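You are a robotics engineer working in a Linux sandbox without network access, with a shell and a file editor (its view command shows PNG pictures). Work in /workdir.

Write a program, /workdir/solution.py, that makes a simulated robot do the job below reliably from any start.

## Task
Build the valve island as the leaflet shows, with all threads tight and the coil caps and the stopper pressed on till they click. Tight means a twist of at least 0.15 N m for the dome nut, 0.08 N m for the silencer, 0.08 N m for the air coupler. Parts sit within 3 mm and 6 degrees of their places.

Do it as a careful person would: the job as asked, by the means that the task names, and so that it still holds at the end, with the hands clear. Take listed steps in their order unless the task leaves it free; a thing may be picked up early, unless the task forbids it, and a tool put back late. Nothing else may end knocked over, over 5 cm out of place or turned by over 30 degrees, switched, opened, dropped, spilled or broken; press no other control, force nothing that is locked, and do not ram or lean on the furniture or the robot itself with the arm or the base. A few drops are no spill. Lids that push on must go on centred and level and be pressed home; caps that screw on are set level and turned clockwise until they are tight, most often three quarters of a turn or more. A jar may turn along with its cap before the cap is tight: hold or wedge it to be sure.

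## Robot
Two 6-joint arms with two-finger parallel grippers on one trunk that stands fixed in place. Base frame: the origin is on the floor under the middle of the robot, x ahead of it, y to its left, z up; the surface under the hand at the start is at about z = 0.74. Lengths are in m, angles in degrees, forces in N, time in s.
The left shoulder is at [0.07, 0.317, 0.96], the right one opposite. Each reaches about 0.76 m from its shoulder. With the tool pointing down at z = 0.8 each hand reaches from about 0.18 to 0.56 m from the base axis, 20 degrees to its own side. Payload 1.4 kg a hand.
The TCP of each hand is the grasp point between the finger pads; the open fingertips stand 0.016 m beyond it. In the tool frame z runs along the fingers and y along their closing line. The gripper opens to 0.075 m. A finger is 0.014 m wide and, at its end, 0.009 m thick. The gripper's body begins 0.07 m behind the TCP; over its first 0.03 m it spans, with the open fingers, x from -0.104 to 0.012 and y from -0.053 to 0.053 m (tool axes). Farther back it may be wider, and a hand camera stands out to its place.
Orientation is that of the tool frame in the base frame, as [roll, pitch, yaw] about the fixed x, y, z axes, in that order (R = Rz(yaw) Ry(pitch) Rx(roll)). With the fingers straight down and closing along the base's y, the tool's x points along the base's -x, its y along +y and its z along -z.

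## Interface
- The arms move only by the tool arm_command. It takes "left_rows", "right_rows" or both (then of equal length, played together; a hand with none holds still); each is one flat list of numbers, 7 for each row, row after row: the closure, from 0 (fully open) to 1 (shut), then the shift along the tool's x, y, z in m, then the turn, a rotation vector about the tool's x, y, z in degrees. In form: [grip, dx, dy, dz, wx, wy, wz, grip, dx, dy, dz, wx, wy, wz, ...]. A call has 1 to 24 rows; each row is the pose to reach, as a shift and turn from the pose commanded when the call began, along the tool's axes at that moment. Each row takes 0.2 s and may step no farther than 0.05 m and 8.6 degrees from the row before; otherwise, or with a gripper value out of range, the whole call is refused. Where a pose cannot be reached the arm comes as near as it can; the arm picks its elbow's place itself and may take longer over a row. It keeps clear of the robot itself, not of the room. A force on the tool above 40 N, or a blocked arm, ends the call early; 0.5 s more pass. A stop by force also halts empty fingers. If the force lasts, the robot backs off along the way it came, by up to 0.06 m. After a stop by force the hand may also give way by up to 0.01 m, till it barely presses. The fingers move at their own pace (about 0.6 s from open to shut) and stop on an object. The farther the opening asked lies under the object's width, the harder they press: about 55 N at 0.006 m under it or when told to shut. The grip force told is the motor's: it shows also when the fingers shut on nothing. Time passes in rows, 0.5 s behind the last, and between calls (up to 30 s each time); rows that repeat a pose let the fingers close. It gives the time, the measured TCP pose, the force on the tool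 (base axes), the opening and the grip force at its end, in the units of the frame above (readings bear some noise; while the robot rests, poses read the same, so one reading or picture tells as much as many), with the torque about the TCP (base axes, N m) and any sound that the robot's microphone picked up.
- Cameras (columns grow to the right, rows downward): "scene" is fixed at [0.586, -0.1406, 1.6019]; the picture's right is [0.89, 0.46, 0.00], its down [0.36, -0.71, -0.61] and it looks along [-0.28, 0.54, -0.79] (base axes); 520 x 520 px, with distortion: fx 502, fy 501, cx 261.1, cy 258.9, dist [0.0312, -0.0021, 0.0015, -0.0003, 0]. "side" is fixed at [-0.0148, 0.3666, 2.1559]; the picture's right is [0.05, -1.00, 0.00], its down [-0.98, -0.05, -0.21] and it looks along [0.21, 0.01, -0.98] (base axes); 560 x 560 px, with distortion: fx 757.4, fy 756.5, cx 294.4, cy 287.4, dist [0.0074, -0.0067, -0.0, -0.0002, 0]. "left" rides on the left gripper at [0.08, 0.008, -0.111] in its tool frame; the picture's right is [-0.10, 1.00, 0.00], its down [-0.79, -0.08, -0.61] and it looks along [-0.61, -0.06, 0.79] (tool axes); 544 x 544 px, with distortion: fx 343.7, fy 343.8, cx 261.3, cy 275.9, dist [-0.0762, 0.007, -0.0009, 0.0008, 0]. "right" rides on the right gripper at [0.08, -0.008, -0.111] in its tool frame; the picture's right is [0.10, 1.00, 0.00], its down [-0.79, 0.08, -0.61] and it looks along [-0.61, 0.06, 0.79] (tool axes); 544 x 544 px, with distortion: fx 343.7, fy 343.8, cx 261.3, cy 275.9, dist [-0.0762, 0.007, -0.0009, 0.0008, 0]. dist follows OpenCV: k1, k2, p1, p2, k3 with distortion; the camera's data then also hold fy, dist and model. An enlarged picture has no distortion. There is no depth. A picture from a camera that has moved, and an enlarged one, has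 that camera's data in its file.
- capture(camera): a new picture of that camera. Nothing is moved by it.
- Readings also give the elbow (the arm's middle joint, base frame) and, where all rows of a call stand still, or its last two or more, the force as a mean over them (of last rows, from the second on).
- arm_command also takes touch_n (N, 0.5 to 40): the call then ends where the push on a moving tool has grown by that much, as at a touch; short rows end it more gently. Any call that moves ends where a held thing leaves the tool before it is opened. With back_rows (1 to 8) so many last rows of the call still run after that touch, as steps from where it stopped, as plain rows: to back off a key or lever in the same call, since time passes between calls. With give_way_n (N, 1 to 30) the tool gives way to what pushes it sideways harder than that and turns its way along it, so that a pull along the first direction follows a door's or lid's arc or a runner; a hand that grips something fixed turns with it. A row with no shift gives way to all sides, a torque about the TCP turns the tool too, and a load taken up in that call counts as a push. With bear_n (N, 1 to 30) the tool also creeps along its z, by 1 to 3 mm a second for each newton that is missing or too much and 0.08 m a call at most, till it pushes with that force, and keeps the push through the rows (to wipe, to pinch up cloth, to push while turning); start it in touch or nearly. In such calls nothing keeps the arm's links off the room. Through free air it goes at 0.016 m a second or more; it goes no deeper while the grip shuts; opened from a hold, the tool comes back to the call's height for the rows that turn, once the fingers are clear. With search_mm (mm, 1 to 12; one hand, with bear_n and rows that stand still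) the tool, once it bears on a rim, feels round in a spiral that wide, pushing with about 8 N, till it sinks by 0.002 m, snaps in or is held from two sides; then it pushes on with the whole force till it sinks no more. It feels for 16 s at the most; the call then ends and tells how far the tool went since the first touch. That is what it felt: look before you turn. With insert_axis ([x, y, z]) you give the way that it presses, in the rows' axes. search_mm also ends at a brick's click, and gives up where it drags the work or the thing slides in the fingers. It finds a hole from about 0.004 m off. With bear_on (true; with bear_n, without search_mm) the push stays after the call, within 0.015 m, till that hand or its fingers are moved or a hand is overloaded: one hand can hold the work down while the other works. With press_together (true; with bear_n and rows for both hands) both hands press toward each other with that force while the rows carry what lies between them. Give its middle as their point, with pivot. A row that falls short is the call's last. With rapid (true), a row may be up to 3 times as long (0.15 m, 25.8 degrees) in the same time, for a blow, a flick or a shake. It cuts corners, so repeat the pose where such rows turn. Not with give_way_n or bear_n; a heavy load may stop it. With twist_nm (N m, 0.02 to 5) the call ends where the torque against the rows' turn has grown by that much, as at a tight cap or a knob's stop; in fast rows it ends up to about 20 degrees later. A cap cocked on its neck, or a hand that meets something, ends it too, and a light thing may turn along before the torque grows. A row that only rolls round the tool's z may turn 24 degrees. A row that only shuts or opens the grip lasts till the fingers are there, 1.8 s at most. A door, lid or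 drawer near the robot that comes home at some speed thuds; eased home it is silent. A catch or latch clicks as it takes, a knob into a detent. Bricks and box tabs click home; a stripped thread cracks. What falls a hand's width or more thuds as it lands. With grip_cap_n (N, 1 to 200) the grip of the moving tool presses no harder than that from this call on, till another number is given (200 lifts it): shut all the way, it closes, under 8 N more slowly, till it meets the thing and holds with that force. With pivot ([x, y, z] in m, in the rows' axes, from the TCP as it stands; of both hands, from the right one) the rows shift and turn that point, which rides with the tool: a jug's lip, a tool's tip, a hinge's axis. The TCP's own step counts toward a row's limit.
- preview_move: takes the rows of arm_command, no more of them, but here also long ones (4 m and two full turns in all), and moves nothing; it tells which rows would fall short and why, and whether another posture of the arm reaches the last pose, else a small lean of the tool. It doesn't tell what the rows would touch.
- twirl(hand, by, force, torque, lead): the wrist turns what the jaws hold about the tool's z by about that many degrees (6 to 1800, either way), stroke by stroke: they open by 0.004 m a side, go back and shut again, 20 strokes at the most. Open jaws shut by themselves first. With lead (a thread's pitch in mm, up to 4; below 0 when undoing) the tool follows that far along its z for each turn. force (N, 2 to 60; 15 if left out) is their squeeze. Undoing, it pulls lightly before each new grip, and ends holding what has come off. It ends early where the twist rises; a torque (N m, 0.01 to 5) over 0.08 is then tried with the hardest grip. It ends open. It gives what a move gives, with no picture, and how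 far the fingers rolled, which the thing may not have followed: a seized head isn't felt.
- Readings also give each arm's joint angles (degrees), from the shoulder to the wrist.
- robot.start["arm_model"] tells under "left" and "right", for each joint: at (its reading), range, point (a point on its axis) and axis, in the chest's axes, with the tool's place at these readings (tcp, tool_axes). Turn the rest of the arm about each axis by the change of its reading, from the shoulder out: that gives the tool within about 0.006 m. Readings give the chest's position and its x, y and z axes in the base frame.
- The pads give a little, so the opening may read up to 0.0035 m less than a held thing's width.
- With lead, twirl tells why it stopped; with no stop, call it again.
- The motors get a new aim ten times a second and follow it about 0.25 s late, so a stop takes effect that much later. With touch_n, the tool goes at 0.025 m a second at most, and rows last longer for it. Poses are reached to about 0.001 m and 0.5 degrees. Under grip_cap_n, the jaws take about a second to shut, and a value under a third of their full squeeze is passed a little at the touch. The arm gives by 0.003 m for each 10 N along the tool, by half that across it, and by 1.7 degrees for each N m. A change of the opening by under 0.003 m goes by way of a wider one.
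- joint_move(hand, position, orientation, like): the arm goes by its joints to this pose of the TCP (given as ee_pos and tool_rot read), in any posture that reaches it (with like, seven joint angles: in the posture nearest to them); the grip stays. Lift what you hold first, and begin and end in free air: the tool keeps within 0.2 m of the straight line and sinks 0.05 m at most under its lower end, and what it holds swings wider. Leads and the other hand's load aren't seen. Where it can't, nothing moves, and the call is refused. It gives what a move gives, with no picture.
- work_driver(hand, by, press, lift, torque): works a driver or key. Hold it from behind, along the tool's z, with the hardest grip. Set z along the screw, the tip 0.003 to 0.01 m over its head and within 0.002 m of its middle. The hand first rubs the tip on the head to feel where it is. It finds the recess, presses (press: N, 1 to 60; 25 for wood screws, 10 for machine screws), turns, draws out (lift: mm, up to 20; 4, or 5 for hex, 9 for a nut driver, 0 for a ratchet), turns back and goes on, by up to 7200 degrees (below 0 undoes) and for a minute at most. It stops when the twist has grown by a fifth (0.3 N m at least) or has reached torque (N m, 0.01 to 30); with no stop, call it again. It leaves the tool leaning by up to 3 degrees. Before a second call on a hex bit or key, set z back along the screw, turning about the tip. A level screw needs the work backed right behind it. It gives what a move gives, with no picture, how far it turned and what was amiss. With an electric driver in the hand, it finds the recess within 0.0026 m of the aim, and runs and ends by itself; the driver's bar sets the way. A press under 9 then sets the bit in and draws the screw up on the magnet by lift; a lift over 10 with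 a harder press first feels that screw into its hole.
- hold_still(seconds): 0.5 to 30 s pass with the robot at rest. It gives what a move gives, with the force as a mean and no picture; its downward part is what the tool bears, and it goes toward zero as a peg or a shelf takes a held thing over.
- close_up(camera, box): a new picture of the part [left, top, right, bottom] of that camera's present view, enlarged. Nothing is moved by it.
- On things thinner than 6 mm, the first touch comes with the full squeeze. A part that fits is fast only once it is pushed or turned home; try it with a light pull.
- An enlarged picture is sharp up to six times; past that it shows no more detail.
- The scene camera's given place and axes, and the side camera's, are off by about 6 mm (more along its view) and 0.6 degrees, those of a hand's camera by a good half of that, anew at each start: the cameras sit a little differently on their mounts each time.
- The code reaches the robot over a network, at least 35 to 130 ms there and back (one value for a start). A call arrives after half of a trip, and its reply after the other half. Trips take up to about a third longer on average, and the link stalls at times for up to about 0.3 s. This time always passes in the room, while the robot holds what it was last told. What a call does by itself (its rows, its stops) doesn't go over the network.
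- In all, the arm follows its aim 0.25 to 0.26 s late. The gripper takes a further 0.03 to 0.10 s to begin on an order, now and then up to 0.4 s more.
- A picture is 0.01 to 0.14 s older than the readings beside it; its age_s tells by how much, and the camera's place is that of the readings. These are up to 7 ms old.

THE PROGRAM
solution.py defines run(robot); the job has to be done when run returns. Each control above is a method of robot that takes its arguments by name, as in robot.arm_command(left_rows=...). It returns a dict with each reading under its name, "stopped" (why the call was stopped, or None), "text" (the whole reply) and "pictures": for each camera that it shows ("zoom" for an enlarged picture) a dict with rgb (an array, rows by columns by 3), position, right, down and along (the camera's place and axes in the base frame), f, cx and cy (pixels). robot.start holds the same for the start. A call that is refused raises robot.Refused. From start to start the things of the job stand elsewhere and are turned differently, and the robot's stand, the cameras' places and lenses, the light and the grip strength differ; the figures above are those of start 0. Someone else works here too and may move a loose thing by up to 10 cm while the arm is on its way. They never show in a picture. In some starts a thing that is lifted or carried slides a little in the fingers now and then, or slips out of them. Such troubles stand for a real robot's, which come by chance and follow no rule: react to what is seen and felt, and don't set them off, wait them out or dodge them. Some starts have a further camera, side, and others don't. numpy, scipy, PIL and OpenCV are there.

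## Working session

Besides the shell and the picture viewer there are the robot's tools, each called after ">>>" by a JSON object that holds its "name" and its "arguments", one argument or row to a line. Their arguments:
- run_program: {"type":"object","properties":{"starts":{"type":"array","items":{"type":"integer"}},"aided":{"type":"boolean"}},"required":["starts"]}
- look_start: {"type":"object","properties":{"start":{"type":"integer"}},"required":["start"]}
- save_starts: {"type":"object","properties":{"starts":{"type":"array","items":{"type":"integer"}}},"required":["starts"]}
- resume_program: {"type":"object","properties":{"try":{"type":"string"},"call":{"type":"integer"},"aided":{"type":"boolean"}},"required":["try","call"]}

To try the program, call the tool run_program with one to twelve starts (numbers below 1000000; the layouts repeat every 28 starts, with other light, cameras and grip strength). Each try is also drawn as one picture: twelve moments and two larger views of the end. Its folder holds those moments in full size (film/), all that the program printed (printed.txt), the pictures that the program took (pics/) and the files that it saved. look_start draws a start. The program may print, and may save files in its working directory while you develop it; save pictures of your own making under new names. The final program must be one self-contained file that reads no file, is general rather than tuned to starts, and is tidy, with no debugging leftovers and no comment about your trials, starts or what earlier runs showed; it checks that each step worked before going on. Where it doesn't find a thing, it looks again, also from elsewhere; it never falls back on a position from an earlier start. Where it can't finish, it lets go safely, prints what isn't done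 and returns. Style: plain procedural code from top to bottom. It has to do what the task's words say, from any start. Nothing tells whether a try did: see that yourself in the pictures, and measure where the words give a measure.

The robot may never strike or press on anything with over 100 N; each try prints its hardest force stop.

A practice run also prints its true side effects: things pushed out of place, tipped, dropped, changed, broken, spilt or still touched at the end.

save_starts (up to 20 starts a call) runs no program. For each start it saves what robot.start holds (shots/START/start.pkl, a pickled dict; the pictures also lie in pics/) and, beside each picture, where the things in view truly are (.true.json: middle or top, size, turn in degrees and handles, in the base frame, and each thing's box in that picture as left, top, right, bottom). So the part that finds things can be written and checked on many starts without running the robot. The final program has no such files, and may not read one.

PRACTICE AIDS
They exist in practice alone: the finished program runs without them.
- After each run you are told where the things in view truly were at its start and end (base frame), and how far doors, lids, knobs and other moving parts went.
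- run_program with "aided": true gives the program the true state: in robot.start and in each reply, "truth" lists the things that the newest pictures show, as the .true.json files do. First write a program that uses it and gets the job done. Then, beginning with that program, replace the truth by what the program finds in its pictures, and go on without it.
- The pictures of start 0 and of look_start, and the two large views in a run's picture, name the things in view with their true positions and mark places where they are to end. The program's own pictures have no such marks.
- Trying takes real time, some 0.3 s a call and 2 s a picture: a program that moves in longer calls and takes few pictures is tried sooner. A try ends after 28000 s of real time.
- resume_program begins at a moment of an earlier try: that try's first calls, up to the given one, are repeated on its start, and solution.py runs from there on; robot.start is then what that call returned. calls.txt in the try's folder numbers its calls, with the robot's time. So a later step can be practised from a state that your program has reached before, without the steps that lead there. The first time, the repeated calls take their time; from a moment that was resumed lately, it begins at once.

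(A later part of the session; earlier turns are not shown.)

View /workdir/pics/s.png

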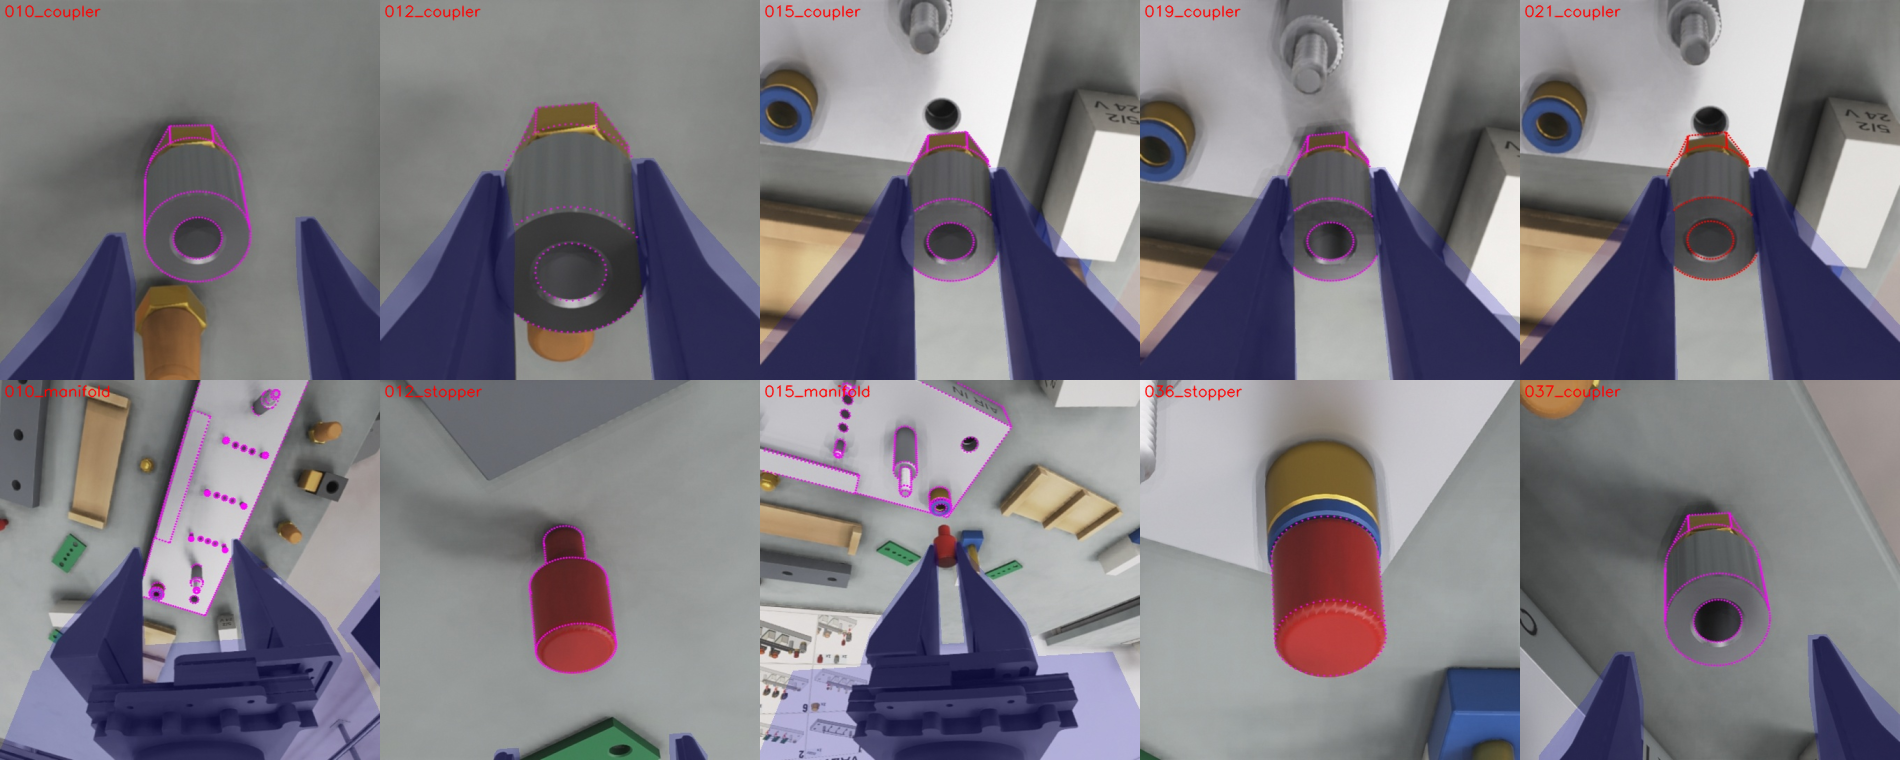

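```bash
cd /workdir; wc src/*.py; cat src/a_geometry.py src/b_shapes.py
```

```text
   167    886   5802 src/a_geometry.py
   156   1109   8025 src/b_shapes.py
    42    411   3053 src/c_colours.py
   350   2527  18873 src/d_vision.py
   155    937   6472 src/e_calibration.py
   147   1055   7738 src/f_motion.py
   266   1966  14417 src/g_finding.py
   210   1331  10710 src/h_looking.py
   233   1625  11945 src/i_routes.py
   195   1533  10748 src/j_grasps.py
   153    960   7060 src/k_handling.py
    25    209   1474 src/l_mounting.py
    18    110    830 src/n_job.py
  2117  14659 107147 total
"""Builds the valve island with two soft arms, guided by the cameras on the hands.

The program calibrates each arm against the manifold, finds the parts by matching
solid models to its pictures, plans grasps that suit both the pick and the fit,
and checks each part on the manifold before it goes on to the next.
"""
import itertools
import time
from types import SimpleNamespace as Record

import cv2
import numpy as np
from scipy.spatial.transform import Rotation

MM = 1e-3
DEG = np.pi / 180
TABLE = 0.74
UP = np.array([0.0, 0.0, 1.0])


# ---------------------------------------------------------------- poses

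def turn(axis, angle):
    """Rotation about the x (0), y (1) or z (2) axis."""
    c, s = np.cos(angle), np.sin(angle)
    if axis == 0:
        return np.array([[1, 0, 0], [0, c, -s], [0, s, c]])
    if axis == 1:
        return np.array([[c, 0, s], [0, 1, 0], [-s, 0, c]])
    return np.array([[c, -s, 0], [s, c, 0], [0, 0, 1]])


def pose(R=np.eye(3), p=(0, 0, 0)):
    T = np.eye(4)
    T[:3, :3] = R
    T[:3, 3] = p
    return T


def inverse(T):
    return pose(T[:3, :3].T, -T[:3, :3].T @ T[:3, 3])


def apply(T, points):
    return points @ T[:3, :3].T + T[:3, 3]


def shift(x):
    """The pose for a shift and a rotation vector."""
    return pose(cv2.Rodrigues(np.array(x[3:6], float))[0], x[:3])


def unshift(T):
    return np.concatenate([T[:3, 3], Rotation.from_matrix(T[:3, :3]).as_rotvec()])


def moved(T, step):
    return pose(T[:3, :3], T[:3, 3] + step)


def spun(T, angle, centre=None):
    """T turned about the vertical through centre."""
    centre = T[:3, 3] if centre is None else centre
    R = turn(2, angle)
    return pose(R @ T[:3, :3], centre + R @ (T[:3, 3] - centre))


def norm(v):
    return np.sqrt((np.asarray(v) ** 2).sum(-1))


def slope(function, x, columns=None):
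    """Jacobian of a function by finite differences."""
    base = function(x)
    J = np.zeros((len(base), len(x)))
    for k in range(len(x)) if columns is None else columns:
        step = x.copy()
        step[k] += 1e-5
        J[:, k] = (function(step) - base) / 1e-5
    return J


def spread_about(T, centre, doubt):
    """The covariance, in a pose's own frame, of shifts along the base axes and turns about them through centre."""
    own = inverse(T) @ pose(p=centre)
    A = slope(lambda x: unshift(own @ shift(x) @ inverse(own)), np.zeros(6)) * doubt
    return A @ A.T


# ---------------------------------------------------------------- the arms

SIDE = {"left": 1, "right": -1}
LOWEST = np.array([-125, -80, 21, -88, -88, -118]) * DEG
HIGHEST = np.array([125, 115, 170, 88, 88, 118]) * DEG
STIFFNESS = np.array([80.0, 80, 80, 10, 10, 10])
FINGERS_DOWN = np.diag([-1.0, 1, -1])
UPPER_ARM = 0.264
FOREARM = np.array([0.245, 0, 0.06])
WRIST = 0.0741
WRIST_TO_TCP = np.array([-0.044, 0, -0.1662])
FULL_OPENING = 0.075


def shoulder(hand):
    return np.array([0.06, 0.3 * SIDE[hand], 0.96])


def linkage(hand, q):
    """The TCP's pose, and each joint's axis and a point on it."""
    heading = turn(2, q[0])
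    upper = heading @ turn(1, q[1])
    fore = upper @ turn(1, q[2] - np.pi / 2)
    pitch = fore @ turn(1, q[3] - np.pi / 2)
    roll = pitch @ turn(0, q[4]) @ turn(2, q[5])
    p0 = shoulder(hand)
    p1 = p0 + heading[:, 0] * 0.02
    p2 = p1 + upper[:, 2] * UPPER_ARM
    p3 = p2 + fore @ FOREARM
    p4 = p3 - pitch[:, 2] * WRIST
    axes = np.array([UP, heading[:, 1], heading[:, 1], heading[:, 1], pitch[:, 0], roll[:, 2]])
    return pose(roll @ FINGERS_DOWN, p4 + roll @ WRIST_TO_TCP), axes, np.array([p0, p1, p2, p3, p4, p4])


def forward(hand, q):
    return linkage(hand, q)[0]


def jacobian(hand, q):
    T, axes, points = linkage(hand, q)
    return np.vstack([np.cross(axes, T[:3, 3] - points).T, axes.T])


def backward(hand, T):
    """Joint angles for one TCP pose or for many; the elbow is straight where it is out of reach."""
    R = T[..., :3, :3] @ FINGERS_DOWN
    wrist = T[..., :3, 3] - R @ WRIST_TO_TCP - shoulder(hand)
    heading = np.arctan2(wrist[..., 1], wrist[..., 0])
    c, s = np.cos(heading)[..., None], np.sin(heading)[..., None]
    ahead, across = c * R[..., 0, :] + s * R[..., 1, :], c * R[..., 1, :] - s * R[..., 0, :]
    pitch = np.arctan2(ahead[..., 2], R[..., 2, 2])
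    out = np.hypot(wrist[..., 0], wrist[..., 1]) - 0.02 + WRIST * np.sin(pitch)
    up = wrist[..., 2] + WRIST * np.cos(pitch)
    fore = norm(FOREARM)
    bend = np.arccos(np.clip((out ** 2 + up ** 2 - UPPER_ARM ** 2 - fore ** 2) / (2 * UPPER_ARM * fore), -1, 1))
    lift = np.arctan2(out, up) - np.arctan2(fore * np.sin(bend), UPPER_ARM + fore * np.cos(bend))
    elbow = bend + np.arctan2(FOREARM[2], FOREARM[0])
    return np.stack([heading, lift, elbow, pitch + np.pi - lift - elbow,
                     -np.arcsin(np.clip(across[..., 2], -1, 1)), np.arctan2(across[..., 0], across[..., 1])], -1)


def weight_torque(q):
    """Torque of the arm's own weight on each joint, for one posture or for many."""
    lift, fore, pitch = q[..., 1], q[..., 1] + q[..., 2] - np.pi / 2, q[..., 1] + q[..., 2] + q[..., 3] - np.pi
    wrist = 0.147 * np.cos(pitch) - np.sin(pitch) * (1.02 + 0.55 * np.cos(q[..., 4]))
    elbow = wrist + 20.6 * (FOREARM[0] * np.cos(fore) + FOREARM[2] * np.sin(fore))
    return np.stack([0 * lift, elbow + 8.16 * np.sin(lift), elbow, wrist,
                     -0.55 * np.sin(q[..., 4]) * np.cos(pitch), 0 * lift], -1)


def joints_read(reply, hand):
    q, side = np.array(reply[hand + "_joint angles"]) * DEG, SIDE[hand]
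    return np.array([-side * q[0], q[1], q[3], q[4], side * (q[5] - np.pi / 2), side * q[6]])


def pointing(p, yaw, tilt=0.0):
    """Fingers down at p, the camera looking toward yaw; a positive tilt raises its gaze."""
    return pose(turn(2, yaw) @ turn(1, -tilt) @ FINGERS_DOWN, p)


# ---------------------------------------------------------------- solid models (given in mm)

def circle(n, phase=0.0):
    angle = phase + np.arange(n) * 2 * np.pi / n
    return np.c_[np.cos(angle), np.sin(angle)]


def prism(lower, upper, z0, z1, stuff, holes=(), round_=None):
    """A convex solid between two outlines. A hole is (x, y, radius, height of its floor)."""
    a = np.c_[lower, np.full(len(lower), z0)] * MM
    b = np.c_[upper, np.full(len(upper), z1)] * MM
    sides = np.cross(np.roll(a, -1, 0) - a, b - a)
    sides /= norm(sides)[:, None]
    corners = np.vstack([a, b])
    middle = corners.mean(0)
    return Record(a=a, b=b, z0=z0 * MM, z1=z1 * MM, stuff=stuff, round=round_, corners=corners, middle=middle,
                  normals=np.vstack([UP, -UP, sides]), offsets=np.r_[z1 * MM, -z0 * MM, (sides * a).sum(1)],
                  holes=np.array(holes, float).reshape(-1, 4) * MM, radius=norm(corners - middle).max())


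def rectangle(x0, x1, y0, y1):
    return np.array([[x0, y0], [x1, y0], [x1, y1], [x0, y1]], float)


def block(x0, x1, y0, y1, z0, z1, stuff, holes=()):
    return prism(rectangle(x0, x1, y0, y1), rectangle(x0, x1, y0, y1), z0, z1, stuff, holes)


def cone(r0, r1, z0, z1, stuff, at=(0, 0), bore=None):
    rim = circle(20) * 1.006
    holes = [(*at, *bore)] if bore else ()
    return prism(at + rim * r0, at + rim * r1, z0, z1, stuff, holes, np.array([*at, r0, r1]) * MM)


def hexagon(across_flats, z0, z1, stuff):
    outline = circle(6) * across_flats / np.sqrt(3)
    return prism(outline, outline, z0, z1, stuff)


def placed(solid, T):
    """A solid moved by a pose that keeps it upright."""
    a, b = apply(T, solid.a) / MM, apply(T, solid.b) / MM
    holes = np.insert(apply(T, solid.holes[:, [0, 1, 3]]), 2, solid.holes[:, 2], 1) / MM
    round_ = None if solid.round is None else np.r_[apply(T, solid.middle)[:2], solid.round[2:]]
    return prism(a[:, :2], b[:, :2], a[0, 2], b[0, 2], solid.stuff, holes, round_)


def model(solids, sign=(), symmetry=1, lying=()):
    """sign: the stuffs that betray the thing; lying: the own directions that may point up, besides z."""
    corners = np.vstack([s.corners for s in solids])
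    middle = (corners.min(0) + corners.max(0)) / 2
    parting = np.zeros((len(solids), len(solids), 4))
    for (i, a), (j, b) in itertools.permutations(enumerate(solids), 2):
        normals, offsets = np.vstack([a.normals, -b.normals]), np.r_[a.offsets, -b.offsets]
        k = ((b.corners @ normals.T).min(0) - (a.corners @ normals.T).max(0)).argmax()
        parting[i, j] = *normals[k], offsets[k]
    rims = [(i, np.c_[(x, y) + r * circle(12), np.full(12, z)], z == s.z1)
            for i, s in enumerate(solids) for x, y, r, floor in s.holes
            for z in (s.z1, s.z0)[:1 + (floor <= s.z0)] if r > 0]
    return Record(solids=solids, sign=sign, symmetry=symmetry, lying=np.array(lying, float).reshape(-1, 3),
                  corners=corners, middle=middle, radius=norm(corners - middle).max(), parting=parting, rims=rims,
                  points=np.vstack([corners] + [rim for _, rim, _ in rims]),
                  ends=np.cumsum([0] + [len(s.corners) for s in solids] + [12] * len(rims)))


PLATE = 24
STATIONS = (-46, 0, 46)
STUDS = ((-80, -12), (80, -12))
VENTS = ((118, -22), (118, 22))
AIR_IN = (-118, -22)
FITTING = (-118, 22)
ROUND = 0
THREADED = ("nut", "silencer", "coupler")

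MODELS = {
    "manifold": model(
        [block(-135, 135, -42, 42, 0, PLATE, "alu",
               [(x, y, 2.5, PLATE - 1) for x in STATIONS for y in (-20, -12, -4)]
               + [(x, y, 5, PLATE - 10) for x, y in (*VENTS, AIR_IN)]),
         block(-60, 60, 25, 41, PLATE, PLATE + 2, "alu")]
        + [cone(2.45, tip, low, high, "steel", (x, y)) for x in STATIONS for y in (-30, 6)
           for tip, low, high in ((2.45, PLATE, 34.7), (1.25, 34.7, 36))]
        + [cone(*sizes, "steel", at) for at in STUDS for sizes in ((6, 6, PLATE, 56), (2.9, 2.9, 56, 69.8), (2.9, 2, 69.8, 72.2))]
        + [cone(7.7, 7.7, PLATE, 35.5, "brass", FITTING), cone(7.8, 7.8, 35.5, 37.5, "blue", FITTING, (4.25, 36))],
        sign=["blue"]),
    "gasket": model(
        [block(-12, 12, -24, 24, 0, 3, "green",
               [(0, y, 2.95, 0) for y in (-18, 18)] + [(0, y, 2.2, 0) for y in (-8, 0, 8)])],
        sign=["green"], symmetry=2),
    "valve": model(
        [block(-11, 11, -24, 24, 0, 30, "white"), block(-11, 11, 24, 50, 0, 11.8, "blue"),
         cone(4.4, 4.4, 11.8, 46.8, "brass", (0, 37)), cone(4.4, 3.4, 46.8, 48, "brass", (0, 37))],
        sign=["blue"], lying=[(1, 0, 0), (-1, 0, 0), (0, 1, 0)]),
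    "bar": model(
        [block(-89, 89, -8, 8, 0, 8, "black", [(x, 0, 3.35, 0) for x in (-80, 80)])],
        sign=["black"], symmetry=2, lying=[(0, 1, 0)]),
    "nut": model(
        [cone(7, 7, 0, 1.1, "brass"), hexagon(10, 1.1, 9.3, "brass"),
         cone(4.7, 3.7, 9.3, 11.8, "brass"), cone(3.7, 1.5, 11.8, 13, "brass")],
        sign=["brass"], symmetry=6, lying=[(0, 1, 0.25)]),
    "coil": model(
        [block(-11, 11, -12, 12, 0, 26, "black", [(0, 0, 4.9, 0)]), block(-9.4, 9.4, 12, 24, 4.5, 22.3, "amber")],
        sign=["amber"], lying=[(1, 0, 0), (0, 1, 0)]),
    "cap": model(
        [cone(9, 9, 0, 12, "orange"), cone(9, 8, 12, 13, "orange")],
        sign=["orange"], symmetry=ROUND, lying=[(0, 1, 0)]),
    "silencer": model(
        [cone(4.4, 4.4, 0, 6, "brass"), hexagon(17, 6, 15, "brass"),
         cone(8, 6.8, 15, 36, "copper"), cone(6.8, 5, 36, 38, "copper")],
        sign=["copper"], symmetry=6, lying=[(0, 1, 0.06)]),
    "coupler": model(
        [cone(4.5, 4.5, 0, 6, "brass"), hexagon(17, 6, 15, "brass"),
         cone(8.5, 8.5, 15, 17.6, "steel"), cone(10.9, 10.9, 17.6, 41.5, "steel", bore=(5, 30))],
        sign=["brass"], symmetry=6, lying=[(0, 1, 0)]),
    "stopper": model(
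        [cone(3.9, 3.9, 0, 11, "red"), cone(7.5, 7.5, 11, 26, "red")],
        sign=["red"], symmetry=ROUND, lying=[(0, 1, 0), (0, 0, -1)]),
    "long rest": model(
        [block(-64, 64, -20, 20, 0, 6, "wood")] + [block(x, x + 8, -20, 20, 6, 14, "wood") for x in (-64, 56)],
        sign=["wood"], symmetry=2),
    "wide rest": model(
        [block(-60, 60, -25, 25, 0, 6, "wood")] + [block(x, x + 8, -25, 25, 6, 12, "wood") for x in (-60, -4, 52)],
        sign=["wood"], symmetry=2),
    "holder": model(
        [block(-96, 96, -20, 20, 0, 16, "slate", [(x, 0, 5, 5) for x in (-76.5, -25.5, 25.5, 76.5)])],
        sign=["slate"], symmetry=2),
    "driver": model(
        [cone(6.7, 6.7, 0, 26, "steel"), cone(3.8, 3.8, 26, 127, "steel"), cone(11.5, 12.5, 127, 149, "green"),
         cone(12.5, 16.3, 149, 175, "rubber"), cone(16.3, 16.7, 175, 211, "rubber"), cone(16.7, 11.5, 211, 229, "green")],
        sign=["rubber"], symmetry=ROUND, lying=[(0, 1, -0.055)]),
    "leaflet": model(
        [prism(rectangle(-211, 211, 0, 220), rectangle(-211, 211, 150, 152), 0, 260, "white")],
        sign=["white"]),
}


def finger(side, width):
    """One finger in the tool frame, from its tip back to the carriage."""
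    sections = [(15.3, -6, 5.6, 0, 1.9), (0, -14, 6.2, 0.5, 5.8), (-12, -27, 6.6, 1, 10),
                (-28, -47, 7.2, 1.6, 15.5), (-44, -95, 8, 2.2, 21), (-54, -95, 8.5, 2.6, 24), (-72, -95, 8.5, 2.6, 24)]
    outlines = [rectangle(x0, x1, *sorted(side * (width / 2 / MM + np.array([y0, y1]))))
                for _, x0, x1, y0, y1 in sections]
    return [prism(outlines[k + 1], outlines[k], sections[k + 1][0], sections[k][0], "black")
            for k in range(len(sections) - 1)]


def gripper(width):
    """The solids of the gripper that its own camera sees; the fingertips come first."""
    near, far = finger(1, width), finger(-1, width)
    carriage = block(-2, 9, -width / 2 / MM - 24, width / 2 / MM + 24, -76, -62, "black")
    return [near[0], far[0], *near[1:], *far[1:], carriage, block(-104, 12, -54, 54, -200, -72, "black")]


PLATFORM_TILES = [model([block(x, x + 85, y, y + 87, 793, 869, "black")]) for x in (-85, 0, 85) for y in range(-435, 435, 87)]
```

```bash
cd /workdir; cat src/f_motion.py src/h_looking.py
```

```text
# ---------------------------------------------------------------- moving the soft arms
#
# A joint rests off its command by a bias and by its friction. A second filter learns both for each arm,
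# with the shifts that the controller adds to its aim, and each row is commanded that much beyond its goal.

LAG_USUAL = np.r_[np.zeros(15), np.array([0.33, 0.6, 0.45, 0.62, 0.62, 0.52]) * DEG, np.array([0.06, 0.05, 0.1]) * DEG]
LAG_DOUBT = np.r_[np.full(3, 5 * MM), np.full(3, 0.5 * DEG), np.array([0.1, 0.3, 0.3, 0.3, 0.3, 0.3, 0.06, 0.1, 0.5]) * DEG,
                  np.array([0.12, 0.35, 0.25, 0.2, 0.2, 0.2, 0.03, 0.04, 0.1]) * DEG]
AIM_LOST = np.diag(np.r_[np.full(3, 10 * MM), np.full(3, 1.5 * DEG)]) ** 2
AIM_SCATTER = np.diag(np.r_[0.5 * MM, 0.5 * MM, 0.75 * MM, np.full(3, 0.15 * DEG)]) ** 2
PRESLIDING = 0.13 * DEG
WRIST_DELAY = np.array([0, 0, 0, 1, 1, 1]) * 0.4
SETTLING_TIME = 1.15
NO_PUSH = np.zeros(6)


def lag_terms(q, lean):
    """The lag of each joint behind its command is this matrix times the arm's lag parameters."""
    load = np.diag(weight_torque(q))[:, 1:4]
    return np.hstack([np.zeros((6, 6)), np.eye(6), load, -np.diag(lean), -abs(load) * np.reshape(lean, (6, 1))])


def new_arm(hand, start):
    q = joints_read(start, hand)
    return Record(q=q, aim=forward(hand, q), lean=np.zeros(6), run_in=np.zeros(6),
                  opening=FULL_OPENING, width=start[hand + "_gripper_width"],
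                  lag=LAG_USUAL.copy(), lag_doubt=np.diag(LAG_DOUBT) ** 2, mount=camera_mount(hand),
                  force=np.zeros(3), moment=np.zeros(3), calibrated=False, load=np.zeros((0, 3)))


def learn_lag(arm, hand, free):
    """Compares where the joints came to rest with their command, and judges from that which way they lean."""
    command = backward(hand, arm.aim)
    friction = -lag_terms(arm.q, np.ones(6))[:, 15:] @ arm.lag[15:]
    A = lag_terms(arm.q, arm.lean)
    A[:, :6] = np.linalg.pinv(jacobian(hand, command), 0.01)
    gap = arm.q - command - A @ arm.lag
    noise = A[:, :6] @ AIM_SCATTER @ A[:, :6].T + np.diag(0.05 * DEG + friction * np.exp(-arm.run_in / (0.35 * DEG))) ** 2
    if free and gap @ np.linalg.solve(A @ arm.lag_doubt @ A.T + noise, gap) > 20:
        free = (abs(arm.q - command - lag_terms(arm.q, np.zeros(6)) @ arm.lag) > friction + 0.5 * DEG).any()
        arm.lag_doubt[:3, :3] += AIM_LOST[:3, :3] * free
    if free:
        gain = arm.lag_doubt @ A.T @ np.linalg.inv(A @ arm.lag_doubt @ A.T + noise)
        arm.lag = arm.lag + gain @ gap
        arm.lag_doubt = arm.lag_doubt - gain @ A @ arm.lag_doubt
        arm.aim = pose(shift(arm.lag[:6])[:3, :3] @ arm.aim[:3, :3], arm.aim[:3, 3] + arm.lag[:3])
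        arm.lag[:6] = 0
    bias = lag_terms(arm.q, np.zeros(6)) @ arm.lag
    felt = np.clip((backward(hand, arm.aim) + bias - arm.q) / np.maximum(friction, 0.1 * DEG), -1, 1)
    arm.run_in = arm.run_in * free
    arm.lean = np.where(arm.run_in > 0.6 * DEG, arm.lean, felt)


def take_readings(cell, reply):
    cell.clock = reply["clock"] - time.process_time()
    cell.sounds += reply["text"].partition("heard:")[2].partition("\n")[0]
    for hand, arm in cell.arms.items():
        q = joints_read(reply, hand)
        age_calibration(cell, hand, norm(q - arm.q))
        arm.q, arm.width = q, reply[hand + "_gripper_width"]
        arm.force = np.array(reply.get(hand + "_mean force", reply[hand + "_ft_force"]))
        arm.moment = np.array(reply[hand + "_moment"])


def lose_aim(cell, hand):
    """After a stop, or a move that the robot made by itself, its aim is only known to be near the tool."""
    arm = cell.arms[hand]
    arm.aim, arm.lean, arm.run_in = forward(hand, arm.q), np.zeros(6), np.zeros(6)
    arm.lag_doubt[:6, :6] += AIM_LOST


def row(q, opening=None, push=NO_PUSH):
    """One row of a move: joint readings to reach, the fingers' opening, and a force and torque to exert."""
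    return Record(q=q, opening=opening, push=push)


def drive(cell, hand, rows, free=True, **options):
    """Plays rows; free tells that they end touching nothing. Gives whether twist_nm ended them; other stops are mishaps."""
    arm = cell.arms[hand]
    q, lean, run_in, last, opening = arm.q, arm.lean, arm.run_in, arm.aim, arm.opening
    steps = []
    for r in rows:
        step = r.q - q
        run_in = np.where(step * lean >= 0, run_in, 0) + abs(step)
        q, lean = r.q, np.clip(lean + step / PRESLIDING, -1, 1)
        command = q - lag_terms(q, lean) @ arm.lag + WRIST_DELAY * step * (r is not rows[-1])
        if r.push.any():
            command = command + jacobian(hand, q).T @ r.push / STIFFNESS
        goal = forward(hand, np.clip(command, LOWEST - [0, 0, 6 * DEG, 0, 0, 0], HIGHEST))
        opening = opening if r.opening is None else r.opening
        gap = unshift(inverse(last) @ goal)
        n = int(max(norm(gap[:3]) / 0.049, norm(gap[3:]) / (8.5 * DEG))) + 1
        steps += [(last @ shift(gap * (k + 1) / n), opening) for k in range(n)]
        last = goal
    travel = norm(q - arm.q)
    for first in range(0, len(steps), 24):
        numbers, back, began = [], inverse(arm.aim), cell.clock
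        for goal, opening in steps[first:first + 24]:
            x = unshift(back @ goal)
            numbers += [np.clip(1 - opening / FULL_OPENING, 0, 1), *x[:3], *(x[3:] / DEG)]
        reply = cell.robot.arm_command(**{hand + "_rows": [float(x) for x in numbers]}, **options)
        take_readings(cell, reply)
        way = (goal - arm.aim)[:3, 3]
        carry = np.eye(len(arm.lag))
        carry[:3, 3:6] = np.cross(way, np.eye(3))
        arm.lag_doubt = carry @ arm.lag_doubt @ carry.T
        arm.aim, arm.opening = goal, opening
        if reply["stopped"] or "out of reach" in reply["text"]:
            lose_aim(cell, hand)
            if "twist_nm" in options and reply["stopped"] and "left the tool" not in reply["stopped"]:
                return True
            raise RuntimeError(reply["stopped"] or "a pose was out of reach")
        cell.extra = cell.clock - began - 0.2 * len(numbers) / 7
        if cell.extra > SETTLING_TIME:
            arm.lag_doubt[:3, :3] += np.eye(3) * min(MM + 0.03 * norm(way), 0.01) ** 2
    arm.lean, arm.run_in = lean, run_in
    arm.lag_doubt += np.diag(np.r_[np.full(3, 0.2 * MM), np.zeros(3), np.full(6, 0.08 * DEG * np.sqrt(travel + 0.02)), np.zeros(12)]) ** 2
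    learn_lag(arm, hand, free and arm.force[2] < 3)
    return False


def straight(cell, hand, start, end, steps):
    """Joint readings along a straight line between two true tool poses; steps are fractions of the way."""
    turning = unshift(inverse(start) @ end)[3:]
    poses = np.array([pose(start[:3, :3] @ shift([0, 0, 0, *turning * k])[:3, :3], start[:3, 3] + (end - start)[:3, 3] * k)
                      for k in [0.0, *steps]])
    lean = np.clip(np.diff(joints_for(cell, hand, poses), axis=0) / PRESLIDING, -1, 1)
    return list(joints_for(cell, hand, poses[1:], lean))


def paced(length, first, top, last):
    """Fractions of a way for rows whose steps grow from first up to top and shrink again to last."""
    marks, step = [0.0], first / 2
    while marks[-1] < length:
        step = min(2 * step, top, max(last, (length - marks[-1]) / 2.2))
        marks.append(marks[-1] + step)
    return np.array(marks[1:] or [1.0]) / (marks[-1] or 1.0)


def swing(hand, start, end):
    """Joint readings on the direct way between two postures, one for each row."""
    poses = [forward(hand, start + (end - start) * k / 6) for k in range(7)]
    gaps = np.array([unshift(inverse(a) @ b) for a, b in zip(poses, poses[1:])])
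    n = int(6 * max(norm(gaps[:, :3]).max() / 0.045, norm(gaps[:, 3:]).max() / (7.8 * DEG))) + 1
    return [start + (end - start) * (k + 1) / n for k in range(n)]


# ---------------------------------------------------------------- taking pictures

SCENE_ZOOM = 3
FINE = 5 / MM


def hide_robot(cell, view, own=None):
    """Masks the platform and the arms in a view, and the gripper of the hand that took it."""
    for tile in PLATFORM_TILES:
        if apply(inverse(view.pose), tile.corners)[:, 2].min() > 0.01:
            paint(view.hidden, view, tile, np.eye(4), 1)
    for hand, arm in cell.arms.items():
        if hand == own:
            mask = paint(np.zeros_like(view.hidden), view, model(gripper(arm.width)), tool_pose(cell, hand), 1)
            view.hidden |= cv2.dilate(mask, np.ones((3, 3), np.uint8), iterations=int(view.f[0] / 170))
            continue
        centres, radii = arm_balls(hand, arm.q)
        seen = apply(inverse(view.pose), centres)
        for point, pixel, radius in zip(seen, project(view, seen), radii):
            if point[2] > 0.3 * norm(point):
                cv2.circle(view.hidden, tuple(int(n) for n in pixel), int(radius * view.f[0] / point[2]), 1, -1)


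def allow_for_exposure(view, things):
    """Scales a view's table colour to the brightness of the table and the plate in it."""
    small = cut_out(view, np.zeros(2), np.array(view.hidden.shape, float), 0.2)
    known, shade = paint_things(small, things), shades(small.rgb, view.table)
    plate = known == STUFFS["alu"]
    grey = (small.hidden == 0) & (abs(shade[..., 1:]) < 0.7).all(-1) & ((known == 0) | plate) & (shade[..., 0] > -0.7)
    if grey.sum() > 500:
        view.table = view.table * np.exp(np.percentile((shade[..., 0] - 0.25 * plate)[grey], 65))


def shoot(cell, hand, middle=None, radius=0.0):
    """A picture from a hand's camera: its whole view, or an enlarged one of a ball."""
    arm, lens = cell.arms[hand], cell.lenses[hand]
    if middle is None:
        view = view_of(cell.robot.capture(camera=hand)["pictures"][hand])
    else:
        size = len(lens.rgb)
        seen = apply(inverse(camera_pose(cell, hand)), middle)
        half = np.clip(radius * lens.f[0] * norm(seen) / max(seen[2], 0.02) ** 2, size / 12, size / 2)
        centre = np.clip(project(lens, seen), half, size - half)
        view = view_of(cell.robot.close_up(camera=hand, box=[*map(float, centre - half), *map(float, centre + half)])["pictures"]["zoom"])
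    view.pose, view.hand = camera_pose(cell, hand), hand
    hide_robot(cell, view, hand)
    if middle is None:
        places = table_places(cell.bench, (-0.4, 0.4), (-0.09, 0.25), 0.01)
        colour = table_colour(view, places[gap_to(columns_of(cell.things[0]), places) > 0.02])
        lens.tables += [] if colour is None else [colour]
    colours = np.array(lens.tables or cell.lenses["scene"].tables)
    view.table = np.median(colours / colours.mean(1)[:, None], 0) * np.median(colours.mean(1))
    if middle is None and colour is not None:
        view.table *= np.clip(colour.mean() / view.table.mean(), 0.7, 1.4)
    else:
        allow_for_exposure(view, cell.things)
    return view


def piece_together(lens, tiles):
    """Joins enlarged pictures; each has its own exposure, and is matched to the others where they overlap."""
    size = (SCENE_ZOOM * len(lens.rgb),) * 2
    f, c = lens.f[[0, 0]] * SCENE_ZOOM, lens.c * SCENE_ZOOM
    rgb, filled = np.zeros((*size, 3), np.float16), np.zeros(size, bool)
    gain = 1.0
    for tile in sorted(tiles, key=lambda tile: norm(tile.c - len(tile.rgb) / 2)):
        warp = np.c_[np.diag(f / tile.f), c - f / tile.f * tile.c]
        colours = cv2.warpAffine(tile.rgb, warp, size)
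        inside = cv2.warpAffine(np.pad(np.ones(np.array(tile.hidden.shape) - 4, np.uint8), 2), warp, size, flags=cv2.INTER_NEAREST) > 0
        shared = inside & filled & (colours[..., 1] > 40) & (colours[..., 1] < 225)
        if shared.sum() > 200:
            gain = np.median(rgb[shared, 1].astype(np.float32) / colours[shared, 1])
        rgb[inside & ~filled] = colours[inside & ~filled] * gain
        filled |= inside
    return Record(pose=lens.pose, rgb=np.minimum(rgb + 0.5, 255).astype(np.uint8), hidden=(~filled).astype(np.uint8),
                  f=f, c=c, dist=np.zeros(5), hand=None)


def scene_view(cell, places):
    """One large picture from the scene camera, pieced together from enlarged ones that show the places."""
    lens = cell.lenses["scene"]
    size = len(lens.rgb)
    side = size / SCENE_ZOOM + 5
    pixels = pixels_of(lens, places)
    pixels = pixels[in_sight(lens, pixels)]
    steps = lambda span: np.linspace(span.min(), max(span.max() - side, span.min()), int(np.ptp(span) / (side - 5)) + 1)
    tiles = []
    for top in steps(pixels[:, 1]):
        span = pixels[(pixels[:, 1] >= top) & (pixels[:, 1] <= top + side), 0]
        for left in steps(span) if len(span) else ():
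            corner = np.minimum([left, top], size - side)
            reply = cell.robot.close_up(camera="scene", box=[*map(float, corner), *map(float, corner + side)])
            tiles.append(view_of(reply["pictures"]["zoom"]))
    view = piece_together(lens, tiles)
    hide_robot(cell, view)
    view.table = table_colour(view, table_places(pose(p=on_level(lens, lens.c, TABLE)[0]), (-0.22, 0.22), (-0.22, 0.22), 0.008))
    lens.tables.append(view.table)
    return view


def table_places(T, xs, ys, step=0.02):
    """A grid of points on the table, in the frame T."""
    grid = np.stack(np.meshgrid(np.arange(xs[0], xs[1] + MM, step), np.arange(ys[0], ys[1] + MM, step), [0]), -1)
    return apply(T, grid.reshape(-1, 3))


# ---------------------------------------------------------------- measuring

def likely_poses(shape, T, doubt):
    """Poses strewn along those main axes of a pose's doubt that are too wide for one fit to edges."""
    size = np.repeat([1, min(shape.radius, 0.05)], 3)
    spreads, axes = np.linalg.eigh(doubt * np.outer(size, size))
    return [T @ shift(k * np.sqrt(spread) * axis / size) for spread, axis in zip(spreads, axes.T)
            if spread > (1.5 * MM) ** 2 for k in (-1.6, -0.8, 0.8, 1.6)]


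def colour_guess(view, shape, T, others, shifts, turns):
    """The pose near T whose colours fit best; shifts and turns (about the base axes) tell how far off T may be."""
    reach = 3 * shifts + 1.5 * turns.max() * min(shape.radius, 0.05)
    patch = evidence_near(view, shape, apply(T, shape.middle), reach, others)
    step = max(3 * MM / shape.radius, 2 * DEG)
    n = int(2.5 * turns[2] / step) if shape.symmetry != ROUND else 0
    starts = [spun(T, k * step, apply(T, shape.middle)) for k in range(-n, n + 1)]
    return match(patch, shape, starts, reach, [min(shifts, 0.01), *np.minimum(turns, [0.15, 0.15, step])], 40)[1]


def measure(cell, view, shape, place, others=(), least=0.4, count=None):
    """Finds a model in a hand's picture near the pose place(x), and corrects the filter by it.

    Gives the edge fit, or None where its quality is under least. With count, only so many solids are sought.
    """
    def seen(x):
        return inverse(camera_pose(cell, view.hand, x)) @ place(x)

    def fit_from(start, error):
        scale = 6 / (error * per_metre)
        start = to_camera @ start
        if scale < 0.8 and not count:
            small = cut_out(view, np.zeros(2), np.array(view.hidden.shape, float), scale)
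            start = getattr(fit_edges(small, start, shape.solids, bodies, prior, expected, 6), "pose", start)
        return fit_edges(view, start, shape.solids, bodies, prior, expected, np.clip(error * per_metre, 2, 7), count)

    view.pose = camera_pose(cell, view.hand)
    to_camera = inverse(view.pose)
    T, expected, doubt = place(cell.x), seen(cell.x), doubt_of(cell, seen)
    prior, per_metre = np.linalg.inv(doubt), view.f[0] / max(norm(apply(expected, shape.middle)), 0.14)
    bodies = [(to_camera @ t.pose, MODELS[t.kind].solids) for t in others if in_front(view, t)]
    shifts = np.sqrt(np.diag(doubt)[:3].max())
    turns = np.sqrt(np.diag(T[:3, :3] @ doubt[3:, 3:] @ T[:3, :3].T))
    error = shifts + 0.5 * turns.max() * min(shape.radius, 0.05)
    fits = [fit_from(T, min(error, 2 * MM + 0.01 * shape.radius))]
    if count and error > 1.5 * MM:
        fits += [fit_from(moved(T, view.pose[:3, :2] @ step * 1.3 * shifts), error) for step in itertools.product(range(-2, 3), repeat=2)]
    elif error > 2.5 * MM:
        fits.append(fit_from(colour_guess(view, shape, T, others, shifts, turns), 0.6 * MM + 0.015 * shape.radius))
        if max(fit.quality if fit else 0 for fit in fits) < least + 0.2:
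            fits += [fit_from(start, 1.5 * MM) for start in likely_poses(shape, T, doubt)]
    fit = max(filter(None, fits), key=lambda fit: fit.quality, default=None)
    if fit is None or fit.quality < least or learn_fit(cell, seen, fit, 45) > 45:
        return None
    view.pose = camera_pose(cell, view.hand)
    refresh(cell)
    return fit


def in_front(view, thing):
    """Whether a thing may show in a view."""
    seen, radius = apply(inverse(view.pose), middle_of(thing)), MODELS[thing.kind].radius
    border = 1.5 * radius * view.f[0] / max(seen[2], 0.01)
    pixel = project(view, seen)
    return thing.kind != "leaflet" and seen[2] > -radius and (pixel > -border).all() and (pixel < len(view.rgb) + border).all()


def refresh(cell):
    """Puts the manifold, and all that is mounted on it, where the filter has it."""
    for thing in cell.things:
        if thing.seat is not None:
            thing.pose = manifold_pose(cell) @ thing.seat


def remodel(cell):
    """Joins the manifold and the parts that sit square on it into one model."""
    cell.work = model([placed(solid, t.seat) for t in cell.things if t.seat is not None and t.kind not in THREADED
                       for solid in MODELS[t.kind].solids], sign=["blue"])
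    refresh(cell)


def measure_manifold(cell, view):
    """Finds the manifold, with all that sits square on it, in a hand's picture."""
    others = [t for t in cell.things if t.seat is None or t.kind in THREADED]
    return measure(cell, view, cell.work, lambda x: manifold_pose(cell, x), others, 0.5)


def find_work(cell, view):
    """Measures the manifold, allowing for ever larger shifts if it isn't where it was."""
    for doubt in (0, 3 * MM, 12 * MM):
        loosen_manifold(cell, doubt)
        if measure_manifold(cell, view):
            return
    raise RuntimeError("the manifold is not where it was")


def measure_fingers(cell, hand):
    """Shows the filter where the fingertips stand in the hand's picture."""
    width = cell.arms[hand].width
    view = shoot(cell, hand, apply(tool_pose(cell, hand), np.array([0, 0, 8 * MM])), width / 2 + 0.018)
    view.hidden[:] = 0
    return measure(cell, view, model(gripper(width)), lambda x: tool_pose(cell, hand, x), count=2)
```

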